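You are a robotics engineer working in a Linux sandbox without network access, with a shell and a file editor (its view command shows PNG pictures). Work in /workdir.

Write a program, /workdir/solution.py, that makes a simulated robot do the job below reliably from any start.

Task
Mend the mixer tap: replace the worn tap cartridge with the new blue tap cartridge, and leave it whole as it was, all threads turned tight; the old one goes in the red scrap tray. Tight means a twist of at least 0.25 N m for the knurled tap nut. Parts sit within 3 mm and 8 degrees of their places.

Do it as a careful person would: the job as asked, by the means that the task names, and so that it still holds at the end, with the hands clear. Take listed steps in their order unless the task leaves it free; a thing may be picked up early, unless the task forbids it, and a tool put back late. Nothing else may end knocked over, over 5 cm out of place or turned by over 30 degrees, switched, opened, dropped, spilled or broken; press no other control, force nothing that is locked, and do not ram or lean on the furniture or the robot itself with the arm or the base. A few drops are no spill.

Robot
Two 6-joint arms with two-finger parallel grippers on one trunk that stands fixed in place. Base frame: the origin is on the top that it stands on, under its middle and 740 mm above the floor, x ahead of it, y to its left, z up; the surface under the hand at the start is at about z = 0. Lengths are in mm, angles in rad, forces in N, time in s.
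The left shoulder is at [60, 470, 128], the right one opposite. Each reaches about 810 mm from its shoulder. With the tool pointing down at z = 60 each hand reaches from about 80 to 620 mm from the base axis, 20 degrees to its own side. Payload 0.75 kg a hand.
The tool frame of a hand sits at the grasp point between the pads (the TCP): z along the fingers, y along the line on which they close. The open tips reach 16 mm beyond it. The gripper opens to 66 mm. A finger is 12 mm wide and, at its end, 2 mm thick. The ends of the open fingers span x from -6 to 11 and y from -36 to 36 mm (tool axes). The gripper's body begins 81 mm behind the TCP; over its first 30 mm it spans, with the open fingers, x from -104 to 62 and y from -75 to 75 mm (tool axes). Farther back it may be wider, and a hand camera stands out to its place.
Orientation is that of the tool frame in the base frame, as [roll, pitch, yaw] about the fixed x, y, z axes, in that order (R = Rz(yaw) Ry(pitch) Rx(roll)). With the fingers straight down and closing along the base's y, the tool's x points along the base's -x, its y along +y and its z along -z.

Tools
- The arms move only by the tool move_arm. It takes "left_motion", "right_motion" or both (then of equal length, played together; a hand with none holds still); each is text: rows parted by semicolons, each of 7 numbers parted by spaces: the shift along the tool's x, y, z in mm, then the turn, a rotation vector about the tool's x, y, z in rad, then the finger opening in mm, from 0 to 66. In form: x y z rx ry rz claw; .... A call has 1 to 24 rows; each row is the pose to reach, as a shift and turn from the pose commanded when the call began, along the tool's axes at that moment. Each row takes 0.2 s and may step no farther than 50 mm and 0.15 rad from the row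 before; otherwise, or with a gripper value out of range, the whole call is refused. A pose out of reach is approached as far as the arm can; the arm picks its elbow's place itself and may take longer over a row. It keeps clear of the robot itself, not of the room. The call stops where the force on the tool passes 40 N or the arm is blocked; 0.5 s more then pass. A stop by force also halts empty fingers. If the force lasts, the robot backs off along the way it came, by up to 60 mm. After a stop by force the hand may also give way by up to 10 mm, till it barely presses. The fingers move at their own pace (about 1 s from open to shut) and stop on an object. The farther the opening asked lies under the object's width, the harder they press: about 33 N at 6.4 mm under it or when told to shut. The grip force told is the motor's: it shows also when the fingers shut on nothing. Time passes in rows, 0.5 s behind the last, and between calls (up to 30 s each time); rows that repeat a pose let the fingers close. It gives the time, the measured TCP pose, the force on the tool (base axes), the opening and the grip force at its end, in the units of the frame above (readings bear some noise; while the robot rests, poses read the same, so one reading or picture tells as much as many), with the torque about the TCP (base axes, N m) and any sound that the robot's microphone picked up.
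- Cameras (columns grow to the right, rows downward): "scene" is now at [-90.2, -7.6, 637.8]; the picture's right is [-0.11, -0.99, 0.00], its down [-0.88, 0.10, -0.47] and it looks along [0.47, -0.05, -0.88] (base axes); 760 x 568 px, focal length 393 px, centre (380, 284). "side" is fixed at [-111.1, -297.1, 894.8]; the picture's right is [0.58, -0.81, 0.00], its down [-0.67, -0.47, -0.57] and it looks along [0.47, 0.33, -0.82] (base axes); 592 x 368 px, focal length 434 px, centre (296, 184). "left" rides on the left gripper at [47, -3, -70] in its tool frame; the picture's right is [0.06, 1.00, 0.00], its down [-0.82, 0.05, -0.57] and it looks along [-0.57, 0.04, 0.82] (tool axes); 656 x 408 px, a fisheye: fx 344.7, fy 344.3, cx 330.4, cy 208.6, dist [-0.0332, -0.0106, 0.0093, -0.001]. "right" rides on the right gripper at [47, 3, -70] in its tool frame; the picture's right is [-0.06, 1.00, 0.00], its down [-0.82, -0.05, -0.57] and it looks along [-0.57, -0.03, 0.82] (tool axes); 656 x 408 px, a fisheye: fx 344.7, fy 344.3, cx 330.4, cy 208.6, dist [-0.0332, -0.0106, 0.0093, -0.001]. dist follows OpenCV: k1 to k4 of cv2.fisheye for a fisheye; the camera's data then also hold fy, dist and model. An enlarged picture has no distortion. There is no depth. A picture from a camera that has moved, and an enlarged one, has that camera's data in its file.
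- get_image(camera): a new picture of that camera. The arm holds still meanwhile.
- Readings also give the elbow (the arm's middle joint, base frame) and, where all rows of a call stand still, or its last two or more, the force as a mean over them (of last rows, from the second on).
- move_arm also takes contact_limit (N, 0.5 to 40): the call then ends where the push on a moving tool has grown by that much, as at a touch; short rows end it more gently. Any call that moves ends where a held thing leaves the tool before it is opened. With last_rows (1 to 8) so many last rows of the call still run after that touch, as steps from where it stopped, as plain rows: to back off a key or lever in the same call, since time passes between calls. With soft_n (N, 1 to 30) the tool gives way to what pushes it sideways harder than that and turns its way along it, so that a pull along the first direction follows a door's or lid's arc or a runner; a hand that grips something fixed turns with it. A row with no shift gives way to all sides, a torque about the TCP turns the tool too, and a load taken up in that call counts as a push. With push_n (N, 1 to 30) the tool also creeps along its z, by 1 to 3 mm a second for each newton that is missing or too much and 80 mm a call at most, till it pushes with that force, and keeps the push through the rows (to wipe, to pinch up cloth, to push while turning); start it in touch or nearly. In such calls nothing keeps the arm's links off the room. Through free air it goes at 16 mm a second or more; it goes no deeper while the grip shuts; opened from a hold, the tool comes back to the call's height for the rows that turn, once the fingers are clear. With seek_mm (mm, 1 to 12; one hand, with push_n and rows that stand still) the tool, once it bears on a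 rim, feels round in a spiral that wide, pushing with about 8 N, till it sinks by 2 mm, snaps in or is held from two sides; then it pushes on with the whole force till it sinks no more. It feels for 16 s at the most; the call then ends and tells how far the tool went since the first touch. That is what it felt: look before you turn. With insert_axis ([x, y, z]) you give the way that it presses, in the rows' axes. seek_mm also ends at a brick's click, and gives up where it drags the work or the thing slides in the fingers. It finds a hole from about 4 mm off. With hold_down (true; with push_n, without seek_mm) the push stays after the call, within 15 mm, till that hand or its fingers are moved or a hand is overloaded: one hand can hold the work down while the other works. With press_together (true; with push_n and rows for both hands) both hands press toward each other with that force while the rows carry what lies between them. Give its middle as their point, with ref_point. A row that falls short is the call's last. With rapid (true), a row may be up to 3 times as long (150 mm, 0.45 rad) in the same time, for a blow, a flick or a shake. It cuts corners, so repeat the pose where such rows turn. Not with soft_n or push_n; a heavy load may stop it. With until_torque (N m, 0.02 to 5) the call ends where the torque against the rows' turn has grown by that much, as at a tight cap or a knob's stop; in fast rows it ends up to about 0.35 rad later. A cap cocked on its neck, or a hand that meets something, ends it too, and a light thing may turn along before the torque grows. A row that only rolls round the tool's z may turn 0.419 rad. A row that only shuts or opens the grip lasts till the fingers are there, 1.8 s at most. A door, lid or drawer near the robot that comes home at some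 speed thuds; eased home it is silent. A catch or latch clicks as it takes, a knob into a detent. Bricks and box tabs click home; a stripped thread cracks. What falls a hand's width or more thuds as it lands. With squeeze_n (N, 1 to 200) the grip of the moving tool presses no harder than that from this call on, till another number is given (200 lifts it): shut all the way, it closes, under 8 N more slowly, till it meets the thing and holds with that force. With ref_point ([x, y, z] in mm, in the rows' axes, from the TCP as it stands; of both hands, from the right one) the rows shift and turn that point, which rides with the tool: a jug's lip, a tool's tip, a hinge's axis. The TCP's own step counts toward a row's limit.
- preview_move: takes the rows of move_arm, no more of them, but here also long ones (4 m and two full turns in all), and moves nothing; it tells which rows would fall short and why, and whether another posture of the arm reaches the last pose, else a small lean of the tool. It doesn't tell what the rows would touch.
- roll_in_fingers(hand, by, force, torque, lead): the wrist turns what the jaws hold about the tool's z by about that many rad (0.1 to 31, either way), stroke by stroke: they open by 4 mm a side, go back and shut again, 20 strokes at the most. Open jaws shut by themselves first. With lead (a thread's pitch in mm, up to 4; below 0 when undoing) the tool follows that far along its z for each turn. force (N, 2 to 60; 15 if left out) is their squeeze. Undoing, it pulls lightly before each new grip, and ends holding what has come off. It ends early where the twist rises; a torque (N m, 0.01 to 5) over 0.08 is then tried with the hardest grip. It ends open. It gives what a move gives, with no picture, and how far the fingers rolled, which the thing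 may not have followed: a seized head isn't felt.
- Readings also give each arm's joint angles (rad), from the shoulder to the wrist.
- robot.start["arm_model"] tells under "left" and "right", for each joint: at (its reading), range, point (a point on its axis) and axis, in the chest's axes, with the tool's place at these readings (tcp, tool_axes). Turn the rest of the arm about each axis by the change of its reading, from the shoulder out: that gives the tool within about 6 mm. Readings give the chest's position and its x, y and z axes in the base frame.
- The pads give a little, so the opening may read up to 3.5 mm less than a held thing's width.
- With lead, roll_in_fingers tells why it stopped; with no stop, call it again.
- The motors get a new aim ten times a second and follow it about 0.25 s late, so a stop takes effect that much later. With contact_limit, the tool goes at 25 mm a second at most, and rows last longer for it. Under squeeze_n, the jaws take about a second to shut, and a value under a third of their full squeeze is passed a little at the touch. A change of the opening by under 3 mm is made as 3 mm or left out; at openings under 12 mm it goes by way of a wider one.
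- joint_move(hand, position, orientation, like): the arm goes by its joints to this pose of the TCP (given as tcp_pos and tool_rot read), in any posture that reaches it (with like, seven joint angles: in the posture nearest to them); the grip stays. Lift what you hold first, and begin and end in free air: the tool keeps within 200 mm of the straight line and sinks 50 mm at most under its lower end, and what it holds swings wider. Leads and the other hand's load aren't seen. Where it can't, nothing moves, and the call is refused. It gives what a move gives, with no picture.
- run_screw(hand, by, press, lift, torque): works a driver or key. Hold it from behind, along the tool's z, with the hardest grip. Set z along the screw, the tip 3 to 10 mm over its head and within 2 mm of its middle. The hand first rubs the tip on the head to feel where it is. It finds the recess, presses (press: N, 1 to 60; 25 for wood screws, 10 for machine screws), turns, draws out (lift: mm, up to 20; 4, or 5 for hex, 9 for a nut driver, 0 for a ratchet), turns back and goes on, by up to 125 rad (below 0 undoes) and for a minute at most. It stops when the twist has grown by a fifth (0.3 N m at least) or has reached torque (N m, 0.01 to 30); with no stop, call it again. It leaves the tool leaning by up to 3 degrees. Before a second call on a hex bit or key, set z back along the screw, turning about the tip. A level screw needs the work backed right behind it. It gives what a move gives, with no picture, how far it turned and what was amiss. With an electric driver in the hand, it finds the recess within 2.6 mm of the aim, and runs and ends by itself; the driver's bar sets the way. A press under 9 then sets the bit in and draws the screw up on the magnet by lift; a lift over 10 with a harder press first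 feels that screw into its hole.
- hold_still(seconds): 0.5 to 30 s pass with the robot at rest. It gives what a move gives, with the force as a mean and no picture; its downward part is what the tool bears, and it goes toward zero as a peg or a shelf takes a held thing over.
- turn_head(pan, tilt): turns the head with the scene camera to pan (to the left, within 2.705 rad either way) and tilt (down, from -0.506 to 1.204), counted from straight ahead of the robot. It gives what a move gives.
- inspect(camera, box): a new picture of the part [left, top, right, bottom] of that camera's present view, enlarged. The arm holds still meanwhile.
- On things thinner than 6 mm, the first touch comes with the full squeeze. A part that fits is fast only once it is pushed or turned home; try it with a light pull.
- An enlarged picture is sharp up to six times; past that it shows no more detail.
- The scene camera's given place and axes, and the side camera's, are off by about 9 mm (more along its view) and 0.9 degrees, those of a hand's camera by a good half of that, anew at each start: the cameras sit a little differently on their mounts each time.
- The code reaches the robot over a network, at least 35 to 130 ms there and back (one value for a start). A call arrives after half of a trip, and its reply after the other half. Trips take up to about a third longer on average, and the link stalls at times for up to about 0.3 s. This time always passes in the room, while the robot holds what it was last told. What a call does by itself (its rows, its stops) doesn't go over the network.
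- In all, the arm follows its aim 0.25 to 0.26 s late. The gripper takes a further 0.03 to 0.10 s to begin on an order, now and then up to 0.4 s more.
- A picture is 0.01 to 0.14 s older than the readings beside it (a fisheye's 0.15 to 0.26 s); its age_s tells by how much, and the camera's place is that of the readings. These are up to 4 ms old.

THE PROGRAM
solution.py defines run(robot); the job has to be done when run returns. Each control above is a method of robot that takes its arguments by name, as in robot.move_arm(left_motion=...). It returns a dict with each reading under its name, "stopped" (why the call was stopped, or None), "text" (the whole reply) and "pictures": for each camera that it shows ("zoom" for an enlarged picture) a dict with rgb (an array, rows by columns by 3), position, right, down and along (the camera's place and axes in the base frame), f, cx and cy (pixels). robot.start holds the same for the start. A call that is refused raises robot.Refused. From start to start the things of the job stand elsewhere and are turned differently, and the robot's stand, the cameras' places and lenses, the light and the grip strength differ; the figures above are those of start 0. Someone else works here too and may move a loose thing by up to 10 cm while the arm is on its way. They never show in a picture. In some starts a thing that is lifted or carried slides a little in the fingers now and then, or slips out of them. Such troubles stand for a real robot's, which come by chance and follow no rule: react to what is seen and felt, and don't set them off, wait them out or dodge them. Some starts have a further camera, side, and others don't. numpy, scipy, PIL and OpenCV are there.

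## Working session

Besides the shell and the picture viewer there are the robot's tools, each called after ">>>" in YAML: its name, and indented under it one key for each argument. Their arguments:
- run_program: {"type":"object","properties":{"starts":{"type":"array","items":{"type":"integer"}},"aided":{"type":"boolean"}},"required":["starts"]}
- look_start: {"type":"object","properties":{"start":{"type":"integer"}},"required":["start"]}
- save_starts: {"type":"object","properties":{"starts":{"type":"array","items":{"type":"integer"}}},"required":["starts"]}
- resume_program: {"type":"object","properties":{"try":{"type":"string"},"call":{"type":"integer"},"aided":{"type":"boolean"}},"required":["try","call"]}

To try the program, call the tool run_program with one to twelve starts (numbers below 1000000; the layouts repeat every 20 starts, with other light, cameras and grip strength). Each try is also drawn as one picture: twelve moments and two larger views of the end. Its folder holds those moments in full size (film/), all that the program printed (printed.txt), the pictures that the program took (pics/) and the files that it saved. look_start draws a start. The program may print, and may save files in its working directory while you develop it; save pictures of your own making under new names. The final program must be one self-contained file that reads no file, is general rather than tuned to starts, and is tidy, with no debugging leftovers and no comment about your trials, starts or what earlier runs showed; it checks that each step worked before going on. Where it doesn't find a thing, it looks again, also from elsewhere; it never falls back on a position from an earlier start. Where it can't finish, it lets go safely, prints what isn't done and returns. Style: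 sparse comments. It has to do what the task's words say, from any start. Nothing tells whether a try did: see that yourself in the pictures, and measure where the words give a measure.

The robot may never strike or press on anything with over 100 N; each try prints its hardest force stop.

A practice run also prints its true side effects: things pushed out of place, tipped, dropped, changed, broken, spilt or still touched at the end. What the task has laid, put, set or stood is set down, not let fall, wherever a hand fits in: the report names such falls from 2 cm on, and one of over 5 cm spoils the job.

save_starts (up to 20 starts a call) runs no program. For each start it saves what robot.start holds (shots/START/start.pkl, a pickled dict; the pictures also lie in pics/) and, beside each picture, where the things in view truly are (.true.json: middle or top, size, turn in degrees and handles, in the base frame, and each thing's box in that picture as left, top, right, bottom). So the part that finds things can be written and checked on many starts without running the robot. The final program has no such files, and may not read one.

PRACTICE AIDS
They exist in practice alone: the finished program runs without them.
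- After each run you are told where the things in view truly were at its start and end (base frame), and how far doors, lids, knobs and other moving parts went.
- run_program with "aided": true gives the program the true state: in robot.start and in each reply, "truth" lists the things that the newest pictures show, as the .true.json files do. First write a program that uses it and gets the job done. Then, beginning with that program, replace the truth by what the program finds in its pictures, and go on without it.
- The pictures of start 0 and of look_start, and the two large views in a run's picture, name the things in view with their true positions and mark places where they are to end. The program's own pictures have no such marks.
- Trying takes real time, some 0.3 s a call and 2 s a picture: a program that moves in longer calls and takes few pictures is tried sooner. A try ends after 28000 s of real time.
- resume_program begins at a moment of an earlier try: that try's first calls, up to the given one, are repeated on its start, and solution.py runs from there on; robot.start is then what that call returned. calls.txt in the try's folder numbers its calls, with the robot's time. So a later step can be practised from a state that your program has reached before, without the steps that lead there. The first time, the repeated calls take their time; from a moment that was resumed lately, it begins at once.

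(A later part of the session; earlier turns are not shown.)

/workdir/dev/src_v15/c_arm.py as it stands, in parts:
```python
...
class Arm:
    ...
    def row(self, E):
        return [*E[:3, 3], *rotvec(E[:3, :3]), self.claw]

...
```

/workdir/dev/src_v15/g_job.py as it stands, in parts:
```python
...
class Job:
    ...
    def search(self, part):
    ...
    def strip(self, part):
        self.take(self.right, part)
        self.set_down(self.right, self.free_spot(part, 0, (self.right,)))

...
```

View /tmp/rec.png

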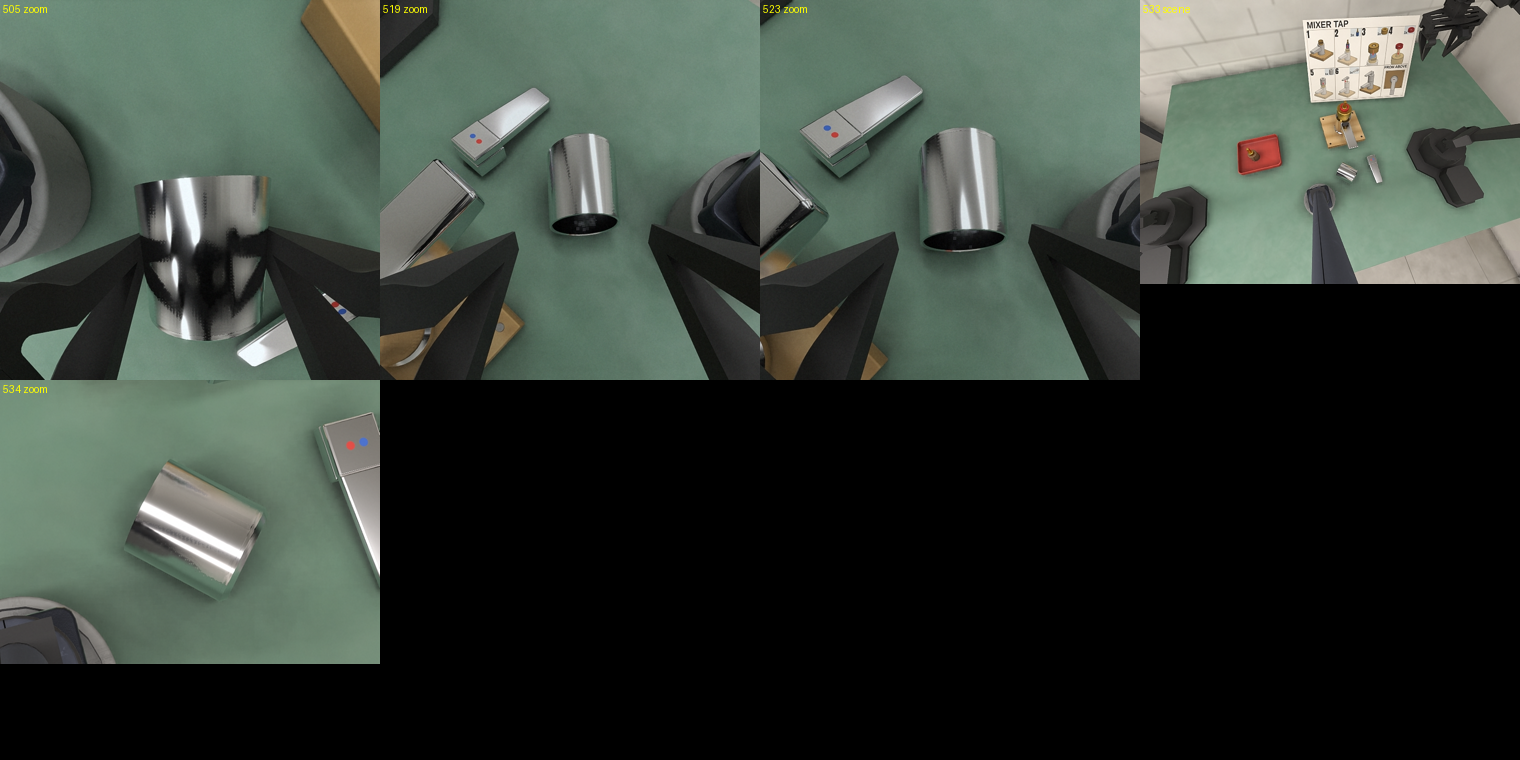

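```bash
cd /workdir; cat > dev/x19.py <<'EOF'
import re,glob,sys,numpy as np
v=[]
for d in sorted(sum([glob.glob('/workdir/runs/'+a+'*') for a in sys.argv[1:]],[])):
    step=''
    for l in open(d+'/log.txt'):
        if re.match(r'(TAKE|PUT|SCRAP)',l): step=l.strip().replace(' cartridge','')
        m=re.search(r'#(\d+) t=\S+ (\w) +(\d+) \[([^\]]*)\](.*)p=\[([^\]]*)\] w=(\S+) g=(\S+) F=\[([^\]]*)\]',l)
        if not m or 'push_n' in m[5] or 'until' in m[5]: continue
        F=np.array(m[9].split(','),float); row=np.array(m[4].split(),float)
        if abs(row[5])>1 and not row[:3].any(): continue
        v.append((np.hypot(*F[:2]),d[-8:],m[1],step,m[6],m[8],F))
a=np.array([x[0] for x in v]); print(len(a),np.percentile(a,[50,90,99,99.9]))
for x in sorted(v,key=lambda x:-x[0])[:28]: print(round(x[0],1),*x[1:])
EOF
python dev/x19.py 038 043 048 051 052; grep -n "def fit_part" -A28 src/d_shape.py; grep -n "def hand_points" -A22 src/*.py
```

```text
16479 [ 1.70293864  6.80088229  9.80827202 12.16099317]
26.6 start325 526 PUT ON dome 79.3, -95.2, 46.9 0.1 [ 9.  25.  10.4]
23.0 start136 629 SCRAP worn 286.6, 159.1, 19.6 1.3 [-7.3 21.8 31.4]
18.4 start134 463 PUT ON nut 236.3, -99.0, 87.9 0.0 [-15.3  10.2  25.2]
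16.5 start325 525 PUT ON dome 80.2, -96.7, 48.6 0.2 [ 6.5 15.2  2.8]
16.5 start125 248 PUT ON blue 118.7, -127.2, 70.1 32.4 [-13.9  -8.9   8.4]
15.4 start134 462 PUT ON nut 235.9, -98.9, 88.4 0.0 [-7.5 13.4 15.8]
14.5 start131 713 PUT ON lever 137.9, -185.5, 17.4 0.1 [ -4.1 -13.9  11.2]
14.3 start136 519 SCRAP worn 118.3, -6.7, 53.1 0.1 [-4.9 13.4 20.5]
14.1 start131 55 TAKE OFF lever 140.3, -189.6, 17.2 0.1 [ -3.9 -13.5  20.1]
13.7 start125 246 PUT ON blue 123.1, -125.3, 70.7 5.3 [-11.5  -7.5   3.7]
13.1 start127 481 TAKE OFF nut 173.9, 5.9, 152.5 0.0 [ -2.8 -12.8  -3.8]
12.9 start136 234 SCRAP worn 115.9, -7.4, 51.9 0.1 [-2.2 12.7 29.7]
12.8 start318 161 TAKE OFF nut 98.1, -236.6, 18.2 0.1 [ -0.6 -12.8  20. ]
12.3 start125 247 PUT ON blue 123.1, -125.2, 70.8 5.4 [-11.4  -4.7   7.4]
12.3 start325 564 PUT ON dome 136.1, -51.7, 49.8 31.4 [ 5.1 11.2 -2.8]
12.3 start325 563 PUT ON dome 137.1, -50.4, 47.3 31.5 [ 4.8 11.3 -2.9]
12.2 start325 568 PUT ON dome 167.3, -24.2, 88.1 0.0 [ -3.9 -11.6   0.1]
12.1 start118 435 PUT ON dome 246.2, -48.1, 237.8 29.2 [ 5.2 10.9  4.3]
11.9 start131 712 PUT ON lever 137.9, -186.3, 17.6 0.1 [ -3.4 -11.4   9.6]
11.8 start125 245 PUT ON blue 123.1, -125.3, 70.7 5.9 [-10.5  -5.3   5. ]
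11.7 start134 461 PUT ON nut 236.0, -98.4, 87.3 0.1 [-2.1 11.5  7.8]
11.3 start136 628 SCRAP worn 286.4, 159.4, 19.8 0.5 [-2.3 11.1 16.5]
11.2 _start98 156 TAKE OFF nut 95.2, -227.7, 18.0 0.1 [ -0.8 -11.2  16.9]
11.1 start118 148 TAKE OFF nut 246.3, -47.9, 217.5 27.7 [ 4.8 10.   2.1]
11.1 start318 9  240.0, -38.0, 285.5 0.0 [ -4.1 -10.3  -6.7]
11.1 start128 503 PUT ON dome 259.7, -53.3, 232.1 28.0 [ 3.8 10.4  3.3]
11.0 start128 547 PUT ON lever 259.4, -52.7, 211.6 30.2 [ 4.7 10.   1.1]
10.9 start316 406 PUT ON dome 251.9, -54.1, 234.5 23.6 [ 4.4 10.   3.5]
140:def fit_part(view, shape, colour, guess, span, spread):
141-    """A part's pose within span of the guess and how well it fits, from 0 to 1."""
142-    spread, rough = np.array(spread, float), scan(view, shape, guess, span, 3.5)[0]
143-    starts = [guess] + [scan(view, shape, X, span, 1.2, 3.5)[0] for X in (guess, rough)]
144-    X, quality = best(fit_shape(view, shape, X, guess, spread) for X in starts)
145-    if span[5]:
146-        turned = best_guess(view, shape, [X @ spin(a) for a in np.linspace(-0.4, 0.4, 41)], 1.5)[0]
147-        X, quality = best([(X, quality), fit_shape(view, shape, turned, guess, spread, (2, 1.5))])
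148-    inside = view.covered(apply(X, shape.points))
149-    least = 0.03 if colour == "grey" else 0.15  # chrome mostly mirrors what is round it
150-    return X, quality * (inside.any() and view.mask(colour)[inside].mean() > least)
151-
152-
src/f_scene.py:72:def hand_points(opening, slim=False):
src/f_scene.py-73-    """Points on the fingers, the camera and the gripper's body, in the tool frame."""
src/f_scene.py-74-    fingers = [[x, side * (opening / 2 + y), 16 - t] for t in np.linspace(0, 97, 20) for side in (-1, 1)
src/f_scene.py-75-               for x in np.linspace(-1.6 - 0.167 * t, 8.7 + 0.249 * t, 3) for y in (0, 2 + 0.284 * t)]
src/f_scene.py-76-    camera = block((35, 70, 3), (-22, 22, 4), (-62, -81, 2))
src/f_scene.py-77-    rail = block((-38, 38, 5), (-75, 75, 8), (-81, -121, 3))
src/f_scene.py-78-    bracket = block((-104, 62, 9), (-25, 25, 3), (-100, -160, 4))
src/f_scene.py-79-    envelope = block((-104, 62, 9), (-75, 75, 8), (-81, -141, 3))
src/f_scene.py-80-    return np.vstack([fingers, camera, *([rail, bracket] if slim else [envelope])])
src/f_scene.py-81-
src/f_scene.py-82-
```

```bash
cd /workdir && ls && ls dev && diff -r src dev/src_v15 && echo same && cp dev/final_v15.py solution.py && wc -l solution.py && cat src/c_arm.py
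```

```text
__pycache__
dev
pics
runs
shots
solution.py
src
start0
XX.pkl
base0.py
build.sh
chk.py
e1.py
e2.py
e3.py
e4.py
e5.py
e6.py
e7.py
ev.sh
exp.py
final.py
final_v15.py
fitboard0.py
hidden.py
lg.sh
lib.py
lib0.py
main.py
mont.py
mv.py
obs1.pkl
obs2.pkl
odd.sh
off.py
p1.py
p2.py
p3.py
recsheet.py
sheet.py
spy.py
src_v1
src_v10
src_v11
src_v12
src_v13
src_v14
src_v15
src_v2
src_v3
src_v4
src_v5
src_v6
src_v7
src_v8
src_v9
t1.py
t10.py
t11.py
t12.py
t13.py
t14.py
t15.py
t16.py
t17.py
t18.py
t19.py
t2.py
t3.py
t4.py
t5.py
t6.py
t7.py
t8.py
t9.py
tidy.py
u1.py
u2.py
u3.py
u4.py
u5.py
u6.py
u7.py
u8.py
u9.py
v1.py
v2.py
views.pkl
vis0.py
w1.py
w2.py
w3.py
w4.py
w5.py
w6.py
w7.py
w8.py
x1.py
x10.py
x11.py
x12.py
x13.py
x14.py
x15.py
x16.py
x17.py
x18.py
x19.py
x2.py
x3.py
x4.py
x5.py
x6.py
x7.py
x8.py
x9.py
same
1570 solution.py
# ---------------------------------------------------------------- the arm

class Arm:
    """One arm. T is its tool's true pose: the reading, corrected by what its camera has seen."""

    JOINTS = [0, 1, 3, 4, 5, 6]

    def __init__(self, robot, side):
        self.robot, self.side = robot, side
        model = robot.start["arm_model"][side]
        chest = pose(np.array(robot.start["chest axes"], float).T, robot.start["chest position"])
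        self.points = apply(chest, model["point"])[self.JOINTS]
        self.directions = unit(np.array(model["axis"], float)[self.JOINTS]) @ chest[:3, :3].T
        self.zero, self.limits = np.array(model["at"])[self.JOINTS], np.array(model["range"])[self.JOINTS]
        self.shoulder = self.points[1]
        self.mount = self.load = self.held = None
        self.sightings, self.snapped = [], False
        self.errors = np.zeros(10)
        self.note(robot.start)
        self.claw = min(66.0, round(self.width))

    def note(self, reply):
        get = lambda name: reply[f"{self.side}_{name}"]
        self.reply = reply
        read = pose(Rotation.from_euler("xyz", get("tool_rot")).as_matrix(), get("tcp_pos"))
        self.q = np.array(get("joint angles"), float)[self.JOINTS]
        self.force, self.torque = np.array(get("wrist_force")), np.array(get("wrist_torque"))
        self.width = get("grip_width")
        if heard := re.search(r"heard: .*(snap|pop)", reply["text"]):
            self.snapped = heard[1] == "snap"
        self.read, self.tool = read, inv(self.chain(self.q)[-1]) @ read
        self.T = self.true(self.q, self.tool, self.errors)
        return reply

    def chain(self, q):
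        T, out = np.eye(4), []
        for R, point in zip(turn(self.directions * (q - self.zero)[:, None]), self.points):
            T = T @ pose(R, point - R @ point)
            out.append(T)
        return np.array(out)

    def true(self, q, tool, errors):
        return upright(errors[6:9], errors[9]) @ self.chain(q + errors[:6])[-1] @ tool

    def joints(self, T, q):
        """The joint readings, found from q on, at which the tool is truly at T; None if out of reach."""
        T, q = inv(upright(self.errors[6:9], self.errors[9])) @ T, q + self.errors[:6]
        for _ in range(25):
            links = self.chain(q)
            d = gap(links[-1] @ self.tool, T)
            if norm(d * [1, 1, 1, 100, 100, 100]) < 0.02:
                return q - self.errors[:6]
            axes = np.einsum("kij,kj->ki", links[:, :3, :3], self.directions)
            points = np.einsum("kij,kj->ki", links[:, :3, :3], self.points) + links[:, :3, 3]
            step = np.linalg.lstsq(np.c_[np.cross(axes, T[:3, 3] - d[:3] - points), axes].T, d, rcond=None)[0]
            q = q + step / max(1, abs(step).max() / 0.4)
        return None

    def posture(self, T):
        """The joint readings for the tool at T with the elbow up and the wrist unflipped; None if too near a limit."""
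        x, y = T[:2, 3] - self.shoulder[:2]
        bearing = np.arctan2(y, x)
        q = self.joints(T, np.array([bearing, 0.3, 1.2, 0, 1.6, bearing - np.arctan2(-T[0, 1], T[1, 1])]))
        if q is None:
            return None
        q[5] = wrap(q[5])
        spare = np.minimum(q - self.limits[:, 0], self.limits[:, 1] - q)
        return q if q[4] > 0.25 and (spare > [0.1, 0.1, 0.25, 1.3, 0.06, 0.05]).all() else None

    def line(self, goal):
        """Poses on the straight line to the goal, turning the way round that the joints allow."""
        q = self.posture(goal)
        if q is None:
            raise Trouble(f"the {self.side} arm does not reach far enough")
        count = 2 + int(max(norm(gap(self.T, goal)[:2]) / 25, abs(q - self.q).max() / 0.3))
        turned = lambda t: self.true(self.q + t * (q - self.q), self.tool, self.errors)[:3, :3]
        return [pose(turned(t), blend(self.T, goal, t)[:3, 3]) for t in np.linspace(0, 1, count)]

    def eased(self, path):
        """The poses, tilted back where the wrist does not bend that far."""
        q = self.q
        for T in path:
            for _ in range(20):
                q = q if (found := self.joints(T, q)) is None else found
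                if found is None or q[4] < self.limits[4, 1] - 0.05:
                    break
                T = pose(turn(-0.04 * self.chain(q)[4, :3, :3] @ self.directions[4]) @ T[:3, :3], T[:3, 3])
            yield T

    def learn(self, camera, information):
        """Refits the joints' offsets to the camera poses seen so far; the newest counts most."""
        self.sightings = self.sightings[-7:] + [(self.q, self.tool, camera, np.linalg.cholesky(information).T)]
        prior = np.array([0.03] * 6 + [10, 10, 4, 0.02])
        drift = np.array([1.5] * 3 + [0.006] * 3)

        def residuals(errors):
            out = [errors / prior]
            for age, (q, tool, seen, root) in enumerate(self.sightings[::-1]):
                E = inv(seen) @ self.true(q, tool, errors) @ self.mount
                e = np.r_[E[:3, 3], rotvec(E[:3, :3])]
                out.append(e / drift / 2 if age else root @ e)
            return np.concatenate(out)

        self.errors = least_squares(residuals, self.errors, x_scale=prior, max_nfev=8).x
        self.note(self.reply)

    def motion(self, rows):
        return {f"{self.side}_motion": "; ".join(" ".join(f"{v:.4f}" for v in row) for row in rows)}

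    def play(self, rows, **options):
        reply = self.note(self.robot.move_arm(**self.motion(rows), **options))
        if self.load and self.width < max(self.claw + 2, self.held - 5):
            raise Lost(f"the {self.load.name} slipped out of the fingers")
        return reply

    def commands(self, path):
        """The poses to ask for so that the tool truly follows the path, as far as that is in reach."""
        q, out = self.q, []
        for T in path:
            q = self.joints(T, q)
            if q is None:
                break
            out.append(self.chain(q)[-1] @ self.tool)
        return out

    def row(self, E):
        return [*E[:3, 3], *rotvec(E[:3, :3]), self.claw]

    def reaches(self, T):
        """Whether the tool gets there, with a margin, without meeting the robot's own body."""
        inward = pose(p=12 * unit((self.shoulder - T[:3, 3]) * [1, 1, 0]) - 8 * UP)
        path = self.commands([shift(z=max(0, 150 - T[2, 3])) @ P for P in self.line(T)[1:]])
        path += self.commands([inward @ T])
        path = path[::-1 - len(path) // 20][::-1]
        reply = self.robot.preview_move(**self.motion([self.row(inv(self.read) @ P) for P in path]))
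        say("   preview", len(path), reply["text"][:300]) if "every row" not in reply["text"] else 0
        return not re.search(rf" {len(path)} \(row [^;]*body", reply["text"])

    def glide(self, *targets, step=30.0, rest=0, **options):
        """Through the poses in straight lines, easing in and out. False if stopped on the way."""
        corners = [self.T, *targets]
        legs = [max(norm(d[:3]) / step, norm(d[3:]) / 0.125, 1e-6) for d in map(gap, corners, corners[1:])]
        ends = np.r_[0, np.cumsum(legs)]
        ramp = [0.35, 0.7] if ends[-1] > 2.5 else []
        paces = np.array(ramp + [1.0] * int(np.ceil(ends[-1] - 2 * sum(ramp))) + ramp[::-1])
        path = []
        for s in np.cumsum(paces) / paces.sum() * ends[-1]:
            k = min(np.searchsorted(ends, s) - 1, len(legs) - 1)
            path.append(blend(corners[k], corners[k + 1], (s - ends[k]) / legs[k]))
        start, wanted, path = self.read, len(path), self.commands(path)
        whole = len(path) == wanted
        path += path[-1:] * rest
        while path:
            count = len(path) if len(path) <= 23 else 18
            part, path = path[:count], path[count:]
            reply = self.play([self.row(inv(start) @ T) for T in part], **options)
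            start = part[-1]
            if reply["stopped"] or "out of reach" in reply["text"]:
                return False
        return whole

    def roll(self, angle, pace=0.4, **options):
        """Turns the wrist alone; positive is clockwise as seen from above."""
        count = 1 + int(abs(angle) / pace)
        return self.play([[0, 0, 0, 0, 0, angle * (i + 1) / count, self.claw] for i in range(count)], **options)

    def settle(self, target, within=0.8, tries=5):
        for _ in range(tries):
            d = gap(self.T, target)
            if norm(d[:3] * [1, 1, 0.4]) < within and norm(d[3:]) < 0.012 * within:
                return True
            if not self.glide(blend(self.T, target, 1.0 if norm(d[:3]) > 6 else 0.8), step=15):
                return False
        return False

    def descend(self, target, within=0.7):
        """Down in shrinking steps, so that the joints' friction keeps its sense while the aim is corrected."""
        for left in (14, 7, 3, 1):
            if left + 1.5 < apply(inv(self.T), target[:3, 3])[2] and not self.glide(target @ shift(z=-left), step=12):
                return False
        for _ in range(5):
            E = inv(self.T) @ target
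            if norm(E[:2, 3]) < within and -3 < E[2, 3] < 2 and norm(rotvec(E[:3, :3])) < 0.015 * within:
                break
            overshoot, touching = -E[2, 3] * (-3 < E[2, 3] < 0), self.force[2] > 10
            if not self.glide(target @ shift(z=overshoot - 4 * touching)):
                return False
        return True

    def press(self, force, rows, **options):
        way = (inv(self.read) @ self.commands([shift(z=-5) @ self.T])[0])[:3, 3]
        return self.play([self.row(np.eye(4))] * rows, push_n=force, insert_axis=unit(way).tolist(), **options)

    def sink(self, force):
        """Presses down until the tool goes no deeper."""
        for _ in range(6):
            before = self.T
            self.press(force, 6)
            if gap(self.T, before)[2] < 1.5:
                break

    def relax(self):
        """A stop at a touch ends a sideways strain, which would fling the hand aside when it lets go."""
        if norm(self.force[:2]) > 7:
            self.play([self.row(shift(z=z)) for z in (2, 4, 6)], contact_limit=0.5)

    def fingers(self, opening, rest=0, **options):
        self.claw = opening
        return self.play([[0] * 6 + [opening]] * (1 + rest), **options)

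    def picture(self, box):
        view = View(self.robot.inspect(camera=self.side, box=box)["pictures"]["zoom"])
        if self.mount is not None:
            view.T = self.T @ self.mount
        return view

    def calibrate(self):
        view = self.picture([140, 70, 520, 290])
        self.mount = fit_mount(view, inv(self.read) @ view.T, self.width)
        return self.mount is not None
```

```bash
cd /workdir && wc -l src/* && cat src/g_job.py
```

```text
  100 src/a_geom.py
  233 src/b_view.py
  222 src/c_arm.py
  152 src/d_shape.py
   96 src/e_parts.py
   82 src/f_scene.py
  710 src/g_job.py
 1595 total
# ---------------------------------------------------------------- the job

WIDE = [110, 0, 550, 240]
IN_HAND, SIDEWAYS = (20, 0.5, 20, 0.008, 0.2, 0.02), (21, 21, 0, 0, 0, 0)
HEAD_POSES = ((-0.25, 1.1), (0.35, 1.1), (-0.8, 1.1))
TRAY, TRAY_FLOOR, LEAFLET = np.array([65.0, 75.0, 25.0]), 4.0, 265.0
POST = np.array([[[-60, -35, 0], [30, 35, 600]], [[-48, -48, 0], [48, 48, 20]]])
FOOT = np.array([[[-150, -100, 0], [100, 100, 18]], [[-65, -65, 0], [65, 65, 170]]])
Way = collections.namedtuple("Way", "arm spot grasp opening side")


class Job:
    def __init__(self, robot):
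        self.robot, self.mishaps = robot, (Trouble, robot.Refused, ValueError)
        self.arms = self.right, self.left = Arm(robot, "right"), Arm(robot, "left")
        self.parts = self.worn, self.nut, _, _, self.lever, self.new = parts()
        self.stack = list(self.parts[:-1])
        self.tap = self.tray = self.bare = self.leaflet = self.hold = self.perch = None
        self.head = np.eye(4)
        self.before, self.misses = [], []

    @property
    def top(self):
        return max([128] + [part.seat + part.shape.height for part in self.stack])

    def level(self, p):
        within = lambda X, size: (abs(apply(inv(X), p)[:2]) < size[:2]).all()
        return BOARD[2] * within(self.tap, BOARD) + TRAY_FLOOR * within(self.tray, TRAY)

    # ------------------------------------------------------------ looking with the head

    def scene(self, point=None, half=0):
        if point is None:
            view = self.overview = View(self.robot.get_image(camera="scene")["pictures"]["scene"])
            self.lens = view.T
            view.T = view.T @ self.head
            return view
        whole = self.overview
        r = half * whole.f / norm(point - whole.T[:3, 3]) * np.array([1.34, 1])
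        c = np.clip(whole.project(point), r, np.array([whole.w, whole.h]) - r)
        view = View(self.robot.inspect(camera="scene", box=[int(a) for a in (*(c - r), *(c + r))])["pictures"]["zoom"])
        view.T = whole.T @ inv(self.lens) @ view.T
        view.fresh = sample(whole.fresh, view.within(whole))
        return view

    def head_views(self):
        for pan, tilt in HEAD_POSES:
            self.robot.turn_head(pan=pan, tilt=tilt)
            self.robot.hold_still(seconds=0.5)
            yield self.scene()

    def look_round(self, look, name):
        for view in self.head_views():
            if (found := look(view)) is not None:
                return found
        raise Trouble(f"the {name} was not found")

    def find_tap(self, whole):
        board = guess_board(whole)
        if board is None:
            return None
        view, found = self.scene(board[:3, 3] + 60 * UP, 150), []
        for quarter in range(4):
            fit = fit_board(view, inv(board @ spin(quarter * np.pi / 2)) @ view.T, 2, False)
            if fit:
                seen = view.T @ inv(fit[0])
                found.append((seen, fit_shape(view, WHOLE_TAP, seen, seen, np.array([1, 1, 1, 0.01, 0.01, 0.02]))[1]))
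        say("tap candidates", [(round(f[1], 2), show(f[0])) for f in found])
        if not found:
            return None
        seen = best(found)[0]
        tap = upright(seen[:3, 3] * [1, 1, 0], heading(seen))
        self.head = inv(self.lens) @ tap @ inv(seen) @ self.lens
        return tap

    def align(self):
        """A hand finds the tap's place better than the head does, so the head's view is shifted to agree."""
        arm = self.right
        for x, y in ((-15, 0), (-55, 0), (-15, -45), (-15, 45)):
            arm.glide(*arm.line(self.tap @ downward([x, y, 285])), rest=1)
            view = arm.picture(WIDE)
            if fit := fit_board(view, inv(self.tap) @ view.T, 13, True):
                error = pose(p=gap(self.tap @ fit[0], view.T)[:3] * [0.75, 0.75, 0])
                self.tap, self.head = error @ self.tap, inv(self.lens) @ error @ self.lens @ self.head
                say("   aligned", error[:3, 3], x, y, show(self.tap))
                arm.learn(self.tap @ fit[0], fit[1])
                return arm.glide(*arm.line(self.lookout(arm)), rest=1)
        raise Trouble("the hand camera does not show the tap's board")

    def find_tray(self, whole):
        for place in blobs(whole, whole.mask("red"), 10, 9000, 40000):
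            return upright(place * [1, 1, 0], heading(self.tap))
        return None

    # ------------------------------------------------------------ finding a loose part

    def suspects(self, view, part, before=None):
        """Where something shows that is not accounted for, nearest first to where the part last was."""
        board, tray, *others = (view.covered(apply(X, block(*zip(low - 2, high + 2, (2, 2, 2)))))
                                for X, low, high in self.boxes(part))
        plain = view.mask("mat") + board * view.mask("wood") + tray * view.mask("red") > 0
        fresh = (~plain if before is None else changes(view, before)) & ~np.any(others, 0)
        own = view.mask("brass" if part.colour in ("warm", "wood") else part.colour) > 0
        margin = 7 if view is self.overview else 25
        view.fresh = cv2.dilate(cleaned(fresh, 2), np.ones((margin, margin))).astype(np.float32)
        places = []
        for mask in (own & fresh & ~plain, fresh):
            for place in blobs(view, cleaned(mask, 3), 20, 120, 7500):
                on_robot = norm(place) < 90 or any(norm((place - arm.shoulder)[:2]) < 150 for arm in self.arms)
                likely = before is not None or place[0] > 0 and not on_robot and look_up(self.leaflet, place) > 0
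                if likely and norm(place - self.tap[:3, 3]) < 600 and all(norm(place - p) > 20 for p in places):
                    places.append(place)
        return sorted(places, key=lambda p: norm(p - part.last))[:5]

    def examine(self, view, part, place, rests, tilt):
        """The part's fits near that place, each a quality, a spot and a side. rests: the heights and slants to try."""
        own = view.mask(part.colour) * view.fresh * view.covered(place + block((-45, 45, 2), (-45, 45, 2), (0, 0, 1)))
        found = []
        for side, shape in enumerate(part.sides):
            centre, guesses = (shape.points.min(0) + shape.points.max(0)) / 2, []
            spins, length = part.spins(side), norm(shape.points - centre, axis=1).max()
            for height, slant in rests:
                seen = pose(turn(slant), view.on_plane(view.project(place), height + centre[2]))
                for yaw in [heading(self.tap)] if spins else np.arange(0, 2 * np.pi, 7 / length):
                    guesses.append(scan(view, shape, seen @ spin(yaw) @ shift(*-centre), SIDEWAYS, 3.5))
            for guess, _ in sorted(guesses, key=lambda g: -g[1])[:4]:
                X, quality = fit_part(view, shape, part.colour, guess, (4, 4, 0, 0, 0, 0 if spins else 0.15),
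                                      (20, 20, 1, tilt, tilt, 0.001 if spins else 1))
                inside = view.covered(apply(X, 1.1 * shape.points - 0.1 * centre))
                quality *= 0.6 + 0.4 * own[inside].sum() / (own.sum() + 1)
                doubt = 0.1 * sum(norm(apply(X, centre) - T[:3, 3]) < 30 for T in self.misses)
                if guess[2, 2] > 0.999:
                    X = upright([*X[:2, 3], self.level(apply(X, centre))], heading(X))
                    doubt += 0.2 * (abs(X[2, 3] - guess[2, 3]) > 5)
                found.append((quality - min(doubt, 0.2) - 0.4 * (tilt - 0.02), X, side))
        say("search", part.name, place, tilt, " ".join(f"{max(f[0] for f in found if f[2] == k):.2f}" for k in range(len(part.sides))), show(max(found, key=lambda f: f[0])[1]), self.robot.true(part))
        return found

    def poses(self, view, part, place, tilt):
        """Fits of the part near that place: lying level, or else leaning on the board's edge."""
        levels = {self.level(place + d) for d in block((-15, 15, 2), (-15, 15, 2), (0, 0, 1))}
        found = self.examine(view, part, place, [(level, 0 * UP) for level in levels], tilt)
        p = apply(inv(self.tap), place)[:2]
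        k = np.argmax(abs(p) - BOARD[:2])
        if abs(abs(p[k]) - BOARD[k]) < 35 and max(fit[0] for fit in found) < 0.58:
            edge = np.cross(UP, np.sign(p[k]) * self.tap[:3, k])
            found += self.examine(view, part, place, [(BOARD[2] / 2, angle * edge) for angle in (0.22, 0.45)], 0.15)
        return found

    def sightings(self, part):
        for view, before in zip(self.head_views(), self.before):
            for reference in (before, None) if part is self.new else (before,):
                for place in self.suspects(view, part, reference):
                    yield self.poses(self.scene(place, 80), part, place, 0.02)
        posts = (-60, -110), (-60, 90), (-190, -130), (-90, 200), (70, -240)
        for x, y in sorted(posts, key=lambda post: norm(apply(self.tap, [*post, 0]) - part.last)):
            arm, above = self.left if y > 150 else self.right, self.tap @ downward([x, y, 260])
            if arm.posture(above) is not None:
                self.travel(arm, above)
                view = arm.picture(WIDE)
                self.park(arm)
                for place in self.suspects(view, part):
                    yield self.poses(view, part, place, 0.04)

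    def search(self, part):
        self.park(self.right)
        self.park(self.left)
        found = [(0.3, None, 0)]
        for count, fits in enumerate(self.sightings(part)):
            found = sorted(found + fits, key=lambda fit: -fit[0])
            if found[0][0] > max(0.45, 0.62 - 0.03 * count):
                break
        self.bare = from_above(next(self.head_views()), "mat") > 0.5
        if found[0][1] is None:
            raise Trouble(f"the {part.name} was not found")
        part.lay(*found[0][1:])

    # ------------------------------------------------------------ looking with a hand

    def sight(self):
        """A hand picture over the tap; the board in it corrects the arm's pose."""
        arm = self.right
        view = arm.picture(WIDE)
        fit = fit_board(view, inv(self.tap) @ view.T, 3, self.lever not in self.stack + [arm.load])
        say("   sight", "jump " + str(gap(view.T, self.tap @ fit[0])[:3]) if fit else "NO BOARD")
        if fit:
            arm.learn(self.tap @ fit[0], fit[1])
            view.T = arm.T @ arm.mount
        return view

    def in_hand(self, arm, view):
        """Measures how the part sits in the fingers, for it may slide."""
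        part, fits = arm.load, [(arm.T @ self.hold, 0.38)]
        for sunk, x, z, swing, doubt in ((0, 3, 3, 0.08, 0), (9, 7, 14, 0.16, 0.04), (5, 10, 18, 0.6, 0.06)):
            guess = shift(z=-sunk) @ arm.T @ self.hold
            X, quality = fit_part(view, part.shape, part.colour, guess, (x, 0, z, 0, swing, 0), IN_HAND)
            fits.append((X, quality - doubt))
            if best(fits)[1] > 0.52:
                break
        self.hold = inv(arm.T) @ best(fits)[0]
        say("   in hand", part.name, show(part.grasp @ self.hold), round(best(fits)[1], 2), "at", show(inv(self.tap) @ best(fits)[0]), self.robot.true(part, self.tap), [round(float(f[1]), 2) for f in fits[1:]])

    def on_table(self, arm, view, part, guess, reach):
        spins = part.spins(part.side)
        tilt = 0.1 if guess[2, 2] < 0.99 else 0.012 if arm.sightings and arm.T[2, 2] < -0.93 else 0.05
        *span, yaw = reach, reach, reach / 3, 0, 0, min(0.2, reach / 60)
        if not arm.sightings:
            *span, yaw = 40, 40, 7, 0.05, 0.05, 0.01
        X, quality = fit_part(view, part.sides[part.side], part.colour, guess, (*span, 0 if spins else yaw),
                              (20, 20, 20, tilt, tilt, 0.001 if spins else 1))
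        say("   on table", part.name, show(X), round(quality, 2), self.robot.true(part))
        if quality < (0.33 if part.side else 0.4):
            return None
        if not arm.sightings:
            arm.learn(guess @ inv(X) @ view.T, np.diag([0.1] * 3 + [4000] * 3))
            X, view.T = arm.T @ arm.mount @ inv(view.T) @ X, arm.T @ arm.mount
        return X

    def on_tap(self, part, leans=()):
        """Looks down on the tap for the part: its pose on or above its seat, perhaps with one of the leans, or None."""
        self.travel(self.right, self.tap @ downward([0, 0, np.clip(self.right.T[2, 3], self.top + 35, self.top + 75)]))
        view, yaw, shape = self.sight(), 0.0 if part.round else 1.0, part.shape

        def fit(guess, reach, tilt):
            span = (reach, reach, 4, 0, 0, yaw * reach / 20)
            return fit_part(view, shape, part.colour, guess, span, (20, 20, 20, tilt, tilt, yaw + 0.001))

        X, quality = fit(self.tap @ shift(z=part.seat), 3, 0.01)
        if quality < 0.6:
            raised = [self.tap @ shift(z=part.seat + height) for height in np.arange(4, part.entry + 24, 8)]
            tilts = [pose(p=shape.middle) @ spin(a) @ pitch(lean) @ spin(-a) @ pose(p=-shape.middle)
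                     for lean in leans for a in np.arange(8) * np.pi / 4]
            cocked = [scan(view, shape, T @ E, SIDEWAYS, 3.5) for T in raised for E in tilts]
            raised += [T for T, _ in sorted(cocked, key=lambda guess: -guess[1])[:6]]
            X, quality = best([(X, quality + 0.1)] + [fit(T, 7, 0.1) for T in raised])
        say("   SEATED", part.name, show(inv(self.tap @ shift(z=part.seat)) @ X), round(quality, 2), self.robot.true(part, self.tap))
        quality -= 0.1 * sum(norm(gap(X, T)[:3]) < 8 for T in self.misses)
        return X if quality > 0.53 and X[2, 3] > part.seat - 8 else None

    # ------------------------------------------------------------ room

    def boxes(self, part):
        """What stands about, other than the part: each a pose with the low and the high corner."""
        column = np.array([28, 28, self.top])
        fixed = [(self.tap, BOARD * [-1, -1, 0], BOARD), (self.tray, TRAY * [-1, -1, 0], TRAY),
                 (self.tap, column * [-1, -1, 0], column), (self.tap, SPOUT * [1, -1, 0.7], SPOUT * [0, 1, 1])]
        loose = [(p.spot, p.sides[p.side].points) for p in self.parts if p.spot is not None and p is not part]
        loose += [(self.tap @ shift(z=self.lever.seat), LEVER.points)] * (self.lever in self.stack)
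        return fixed + [(X, points.min(0), points.max(0)) for X, points in loose]

    def obstacles(self, part):
        feet = [(pose(p=arm.shoulder * [1, 1, 0]), *box) for arm in self.arms for box in FOOT]
        return self.boxes(part) + feet + [(np.eye(4), *box) for box in POST]

    def room(self, T, opening, part, slim=False):
        """How far the hand at T keeps from everything but the part and what is under the fingers."""
        points = apply(T, hand_points(opening, slim))
        if points[:, 2].min() < -1 or not from_box(points + UP, self.tap, -BOARD, BOARD).all():
            return 0.0
        points[:, 2] += 8 * (points[:, 2] < 30)
< truncated lines 269-402 >
...:2, 3], way.spot[2, 3]], heading(X) + angle), 0)
                return False
        return arm.descend(X @ grasp, 1)

    def pick_up(self, part, way):
        arm, shape = way.arm, part.sides[part.side]
        part.spot, arm.claw = None, way.opening
        self.misses.append(way.spot @ way.grasp)
        if not (self.line_up(part, way) and self.grip(arm, part, inv(shape.frame) @ way.grasp)):
            self.let_go(arm, way.opening, 40)
            return False
        self.misses = []
        p = apply(inv(self.tap), way.spot[:3, 3]) * [1, 1, 0]
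        away = self.tap[:3, :3] @ (p - np.clip(p, SPOUT * [1, -1, 0], SPOUT * [0, 1, 0]))
        aside = away * max(0, 45 / (norm(away) + 1) - 1)
        arm.glide(*(pose(p=lift) @ arm.T for lift in (12 * UP, aside + 14 * UP, aside + 30 * UP)), step=10, rest=1)
        self.in_hand(arm, arm.picture(WIDE))
        return True

    def set_down(self, arm, spot, side=0):
        part = arm.load
        goal = lambda height: shift(z=height) @ spot @ self.stance(part, side) @ inv(self.hold)
        self.travel(arm, goal(22))
        self.in_hand(arm, arm.picture(WIDE))
        arm.descend(goal(6), 4)
        for _ in range(5):
            before = arm.T
            arm.press(4, 5)
            X = arm.T @ self.hold @ inv(self.stance(part, side))
            if gap(arm.T, before)[2] < 1.5 and X[2, 3] < spot[2, 3] + 6:
                break
        say("   down", show(X), self.robot.true(part))
        part.lay(upright([*X[:2, 3], spot[2, 3]], heading(X)), side)
        self.let_go(arm, gape(arm.held), 38 - np.clip(apply(self.hold, part.shape.points)[:, 2].min(), -45, 0))

    def fetch(self, arm, part):
        """Ends with the part in this arm's fingers, held the way it goes on the tap."""
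        other = self.left if arm is self.right else self.right
        for _ in range(min(10, 15 - len(self.misses))):
            if part.spot is None:
                self.search(part)
            roomy, cramped = (self.ways(part, part.spot, part.side, (arm, other), tight) for tight in (False, True))
            for way in itertools.chain(roomy, cramped):
                self.park(other if way.arm is arm else arm)
                if all(way.arm.reaches(way.spot @ way.grasp @ shift(z=-height)) for height in (0, 85)):
                    break
            else:
                self.misses.append(part.spot)
                part.spot = None
                raise Trouble(f"the {part.name} is out of reach")
            say("   grasp", way.arm.side, show(way.grasp @ inv(part.sides[part.side].frame @ part.grasp)), part.side, way.side, way.opening)
            if self.pick_up(part, way):
                tipped, askew = part.side, gap(np.eye(4), part.grasp @ self.hold)
                if way.arm is arm and not tipped and norm(askew[:3]) < 18 and norm(askew[3:]) < 0.2:
                    return
                spot = self.free_spot(part, way.side, (way.arm, way.arm if way.side else arm))
                self.set_down(way.arm, spot, way.side)
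                if tipped and part.shape is CARTRIDGE:
                    part.spot = None
        raise Trouble(f"the {part.name} could not be picked up")

    # ------------------------------------------------------------ on the tap

    def take_off(self, part):
        arm, seated = self.right, self.tap @ shift(z=part.seat)
        spot = seated if self.perch is None else self.perch
        grasps = [spot @ part.grasp @ pitch(lean) for lean in (0, 0.25, -0.25, 0.5, -0.5)]
        grasp = next((T for T in grasps if arm.posture(T @ shift(z=-60)) is not None), grasps[0])
        arm.claw = part.opening
        self.misses += [] if self.perch is None else [self.perch]
        above = grasp @ shift(z=min(-30, grasp[2, 3] - self.top - 32))
        self.travel(arm, above)
        arm.settle(above, 2.5)
        self.sight()
        arm.descend(grasp @ shift(z=-8), 1.5)
        self.sight()
        arm.descend(grasp, 1.0)
        if part is self.nut:
            self.unscrew(4 if self.perch is None else 0)
        elif not self.grip(arm, part, inv(spot) @ grasp):
            raise Lost(f"the {part.name} was not gripped")
        self.forget(part)
        self.misses = []
        free = lambda: shift(z=self.top + 14 - part.seat) @ seated @ inv(self.hold)
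        arm.glide(shift(z=np.clip(gap(arm.T, free())[2], 0, 30)) @ arm.T, step=6)
        if not arm.glide(free(), step=10, rest=1):
            raise Lost(f"the {part.name} does not come off")
        self.in_hand(arm, self.sight())
        arm.glide(free(), step=8)

    def unscrew(self, least):
        """Turns the nut back under a light pull; after the least number of strokes it tries to lift it off."""
        arm, home = self.right, self.right.q[5]
        for stroke in range(bool(least), 10):
            if stroke:
                arm.roll(2.7 - arm.q[5])
            if not self.grip(arm, self.nut, self.nut.grasp):
                raise Lost("the nut was not gripped")
            low = arm.T[2, 3]
            arm.play([arm.row(shift(z=-4))])
            if stroke and arm.roll(-2.7 - arm.q[5])["stopped"]:
                raise Lost("the nut does not turn freely")
            if stroke >= least:
                arm.glide(shift(z=16) @ arm.T, step=5)
                say("   pulled", arm.T[2, 3] - low, arm.force)
                if arm.T[2, 3] > low + 6.5 and arm.force[2] > -15:
                    arm.glide(shift(z=14) @ arm.T, step=7)
                    return arm.roll(home - arm.q[5])
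                arm.glide(shift(z=-16) @ arm.T, step=8)
            arm.play([arm.row(shift(z=2.7))])
            arm.load = None
            arm.fingers(self.nut.opening)
        raise Trouble("the nut does not come off")

    def put_on(self, part):
        arm = self.right
        goal = lambda height: self.tap @ shift(z=part.seat + height) @ inv(self.hold)
        offset = lambda: inv(self.tap @ shift(z=part.seat)) @ arm.T @ self.hold
        look = lambda: self.in_hand(arm, self.sight())
        clear = self.top + 14 - part.seat
        self.travel(arm, goal(clear + 10))
        look()
        arm.descend(goal(clear), 2)
        for attempt in range(6):
            if offset()[2, 3] > max(part.entry + 25, clear - 8):
                arm.descend(goal(clear - 11), 1.2)
            arm.descend(goal(part.entry + 7), 1)
            look()
            arm.descend(goal(part.entry + 3), 0.6)
            say("   lined up", show(offset()))
            if attempt:
                arm.sink(4)
                say("   sunk", show(offset()), arm.force)
                if offset()[2, 3] > 6.5:
                    arm.press(part.push, 6, seek_mm=3)
            arm.sink(part.push)
            say("   pressed", show(offset()), arm.force)
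            if part is self.lever and not arm.snapped and offset()[2, 3] < 5:
                arm.press(part.push + 7, 6)
            arm.relax()
            look()
            if arm.snapped or offset()[2, 3] < (6.5 if part is self.nut else 3):
                break
            say("! stuck", show(offset()))
            arm.glide(goal(part.entry + 14), step=8, rest=1)
            look()
        else:
            raise Trouble(f"the {part.name} does not go on")
        home = arm.q[5]
        fast = self.tighten() if part is self.nut else arm.snapped or part is not self.lever
        say("   fast" if fast else "! NOT FAST", part.name)
        self.stack.append(part)
        self.let_go(arm, 66, 0)
        if part is self.nut:
            arm.roll(home - arm.q[5])
        arm.glide(shift(z=self.top + 35 - goal(0)[2, 3]) @ goal(0), step=12, rest=1)
        X = self.on_tap(part)
        if not fast or X is not None and (X[2, 3] > part.seat + 3.5 or X[2, 2] < 0.992):
            raise Lost(f"the {part.name} is not home")

    def tighten(self):
        """Runs the nut down stroke by stroke, then draws it up in small steps. False if it binds early or never."""
        arm, turned, drag = self.right, 0.0, [0.05]
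        for _ in range(24):
            if arm.q[5] > 2.4:
                arm.load = None
                arm.fingers(self.nut.opening)
                arm.roll(-2.7 - arm.q[5])
                slid = (self.nut.grasp @ self.hold)[2, 3]
                if slid < -4:
                    arm.glide(shift(z=slid) @ arm.T, step=6)
                if not self.grip(arm, self.nut, shift(z=slid * (slid < -4)) @ inv(self.hold)):
                    raise Lost("the nut was not gripped")
            start = arm.q[5]
            reply = arm.roll(min(2.7, 2.55 - start), 0.25 if turned < 12 else 0.13, until_torque=0.2)
            turned += arm.q[5] - start
            say("   turned", round(turned, 2), show(inv(self.tap) @ arm.T @ pose(DOWN)), arm.torque, reply["stopped"])
            if not reply["stopped"] and arm.torque[2] < 0.3:
                drag.append(arm.torque[2])
                continue
            twists = [0.0]
            while len(twists) < 16 and arm.q[5] < 2.97 and twists[-1] < 0.45:
                arm.roll(0.03)
                twists.append(arm.torque[2] - np.median(drag))
            say("   twists", np.array(twists), np.median(drag))
            if np.sort(twists)[-2] > 0.33 or twists[-1] >= 0.45:
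                return turned > 12
        return False

    # ------------------------------------------------------------ the steps

    def forget(self, part):
        self.stack = [other for other in self.stack if other is not part]
        part.spot = self.perch = None

    def take(self, arm, part):
        if part in self.stack or self.perch is not None:
            self.park(self.left)
            self.take_off(part)
            if arm is self.right:
                return
            self.set_down(self.right, self.free_spot(part, 0, self.arms))
        self.fetch(arm, part)

    def tray_spot(self, arm):
        """A spot in the middle of the tray as the hand sees it, for the tray may have been moved."""
        for _ in range(4):
            self.travel(arm, self.tray @ shift(z=45) @ inv(self.hold))
            view = arm.picture([0, 0, 656, 300])
            depth = from_mat(view) * (from_above(view, "red", 20) > 0.5)
            away = norm(TABLE - self.tray[:3, 3], axis=-1)
            spot = np.unravel_index((np.minimum(depth, 55) - 0.2 * away).argmax(), away.shape)
            say("   tray", self.tray[:3, 3], TABLE[spot], depth[spot])
            if depth[spot] > 45 and away[spot] < 35:
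                return upright(TABLE[spot] + TRAY_FLOOR * UP, heading(self.tap))
            self.park(arm)
            self.tray = self.look_round(self.find_tray, "scrap tray")
        raise Trouble("the scrap tray was not found")

    def strip(self, part):
        self.take(self.right, part)
        self.set_down(self.right, self.free_spot(part, 0, (self.right,)))

    def scrap(self, part):
        arm = self.left
        if part.spot is None and part not in self.stack and self.perch is None:
            self.search(part)
            self.tray = self.look_round(self.find_tray, "scrap tray")
            if self.level(apply(part.spot @ part.sides[part.side].frame, part.waists[0])) == TRAY_FLOOR:
                return
        self.take(arm, part)
        self.set_down(arm, self.tray_spot(arm))
        view = arm.picture(WIDE)
        if self.on_table(arm, view, part, part.spot, 7) is None or look_up(from_mat(view), part.spot[:3, 3]) < 25:
            raise Lost(f"the {part.name} does not stand in the tray")
        self.park(arm)

    def mount(self, part):
        self.take(self.right, part)
        self.put_on(part)

    def free_hand(self, part, lost):
        """Puts down what is held, or opens the fingers and lifts them. True if the part may have stayed on the tap."""
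        arm = self.left if self.left.load or self.left.T[2, 3] < 200 else self.right
        if arm.load and not lost:
            side = np.argmin([(shape.frame @ inv(self.hold))[2, 2] for shape in part.sides])
            self.set_down(arm, self.free_spot(part, side, (arm,)), side)
            self.forget(part)
            return False
        near = norm(gap(arm.T, self.tap)[:2]) < 90 and arm.T[2, 3] > 120
        if lost:
            part.last = arm.T[:3, 3] * [1, 1, 0]
            self.forget(part)
        self.let_go(arm, 66 if near else gape(arm.held or 66), 0)
        arm.glide(shift(z=max(10, (self.top + 70 if near else 120) - arm.T[2, 3])) @ arm.T, step=12)
        return near or not lost

    def recover(self, part, trouble):
        lost = isinstance(trouble, Lost)
        say("! RECOVER", part.name, trouble, show(inv(self.tap) @ self.right.T))
        if self.free_hand(part, lost) and part.spot is None and part not in self.stack:
            self.park(self.left)
            self.perch = self.on_tap(part, () if lost else (0.25, 0.5))

    def persist(self, step, part):
        say({"strip": "TAKE OFF", "scrap": "SCRAP", "mount": "PUT ON"}[step.__name__], part.name)
        trouble = None
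        for _ in range(7):
            try:
                if trouble:
                    self.recover(part, trouble)
                return step(part)
            except self.mishaps as error:
                trouble = error
                say(traceback.format_exc()) if not isinstance(error, Trouble) else 0
        with contextlib.suppress(*self.mishaps):
            self.free_hand(part, isinstance(trouble, Lost))
        raise trouble

    def prepare(self):
        for arm in (self.left, self.right):
            arm.claw = 66
            for yaw in (0, 0.6, -0.6, 1.2):
                arm.glide(*arm.line(self.lookout(arm) @ spin(yaw)), rest=1)
                if arm.calibrate():
                    break
            else:
                raise Trouble(f"the {arm.side} camera does not show the fingers")
        self.tap = self.look_round(self.find_tap, "tap")
        self.align()
        self.tray = self.look_round(self.find_tray, "scrap tray")
        self.before = list(self.head_views())
        self.leaflet = np.min([from_leaflet(view) for view in self.before], 0)
        for part in self.parts:
            part.last = self.tap[:3, 3]
        self.search(self.new)

    def mend(self):
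        steps = [(f"take off the {part.name}", self.strip, part) for part in self.stack[:0:-1]]
        steps += [("put the worn cartridge in the tray", self.scrap, self.worn)]
        steps += [(f"fit the {part.name}", self.mount, part) for part in (self.new, *self.stack[1:])]
        try:
            self.prepare()
            while steps:
                self.persist(*steps[0][1:])
                del steps[0]
            print("The tap is mended and the worn cartridge is in the tray.")
        except self.mishaps as trouble:
            print(f"Stopped: {trouble}. Not done:", "; ".join(step[0] for step in steps))
        for arm in self.arms:
            with contextlib.suppress(*self.mishaps):
                if self.before:
                    self.park(arm)


def run(robot):
    Job(robot).mend()
```

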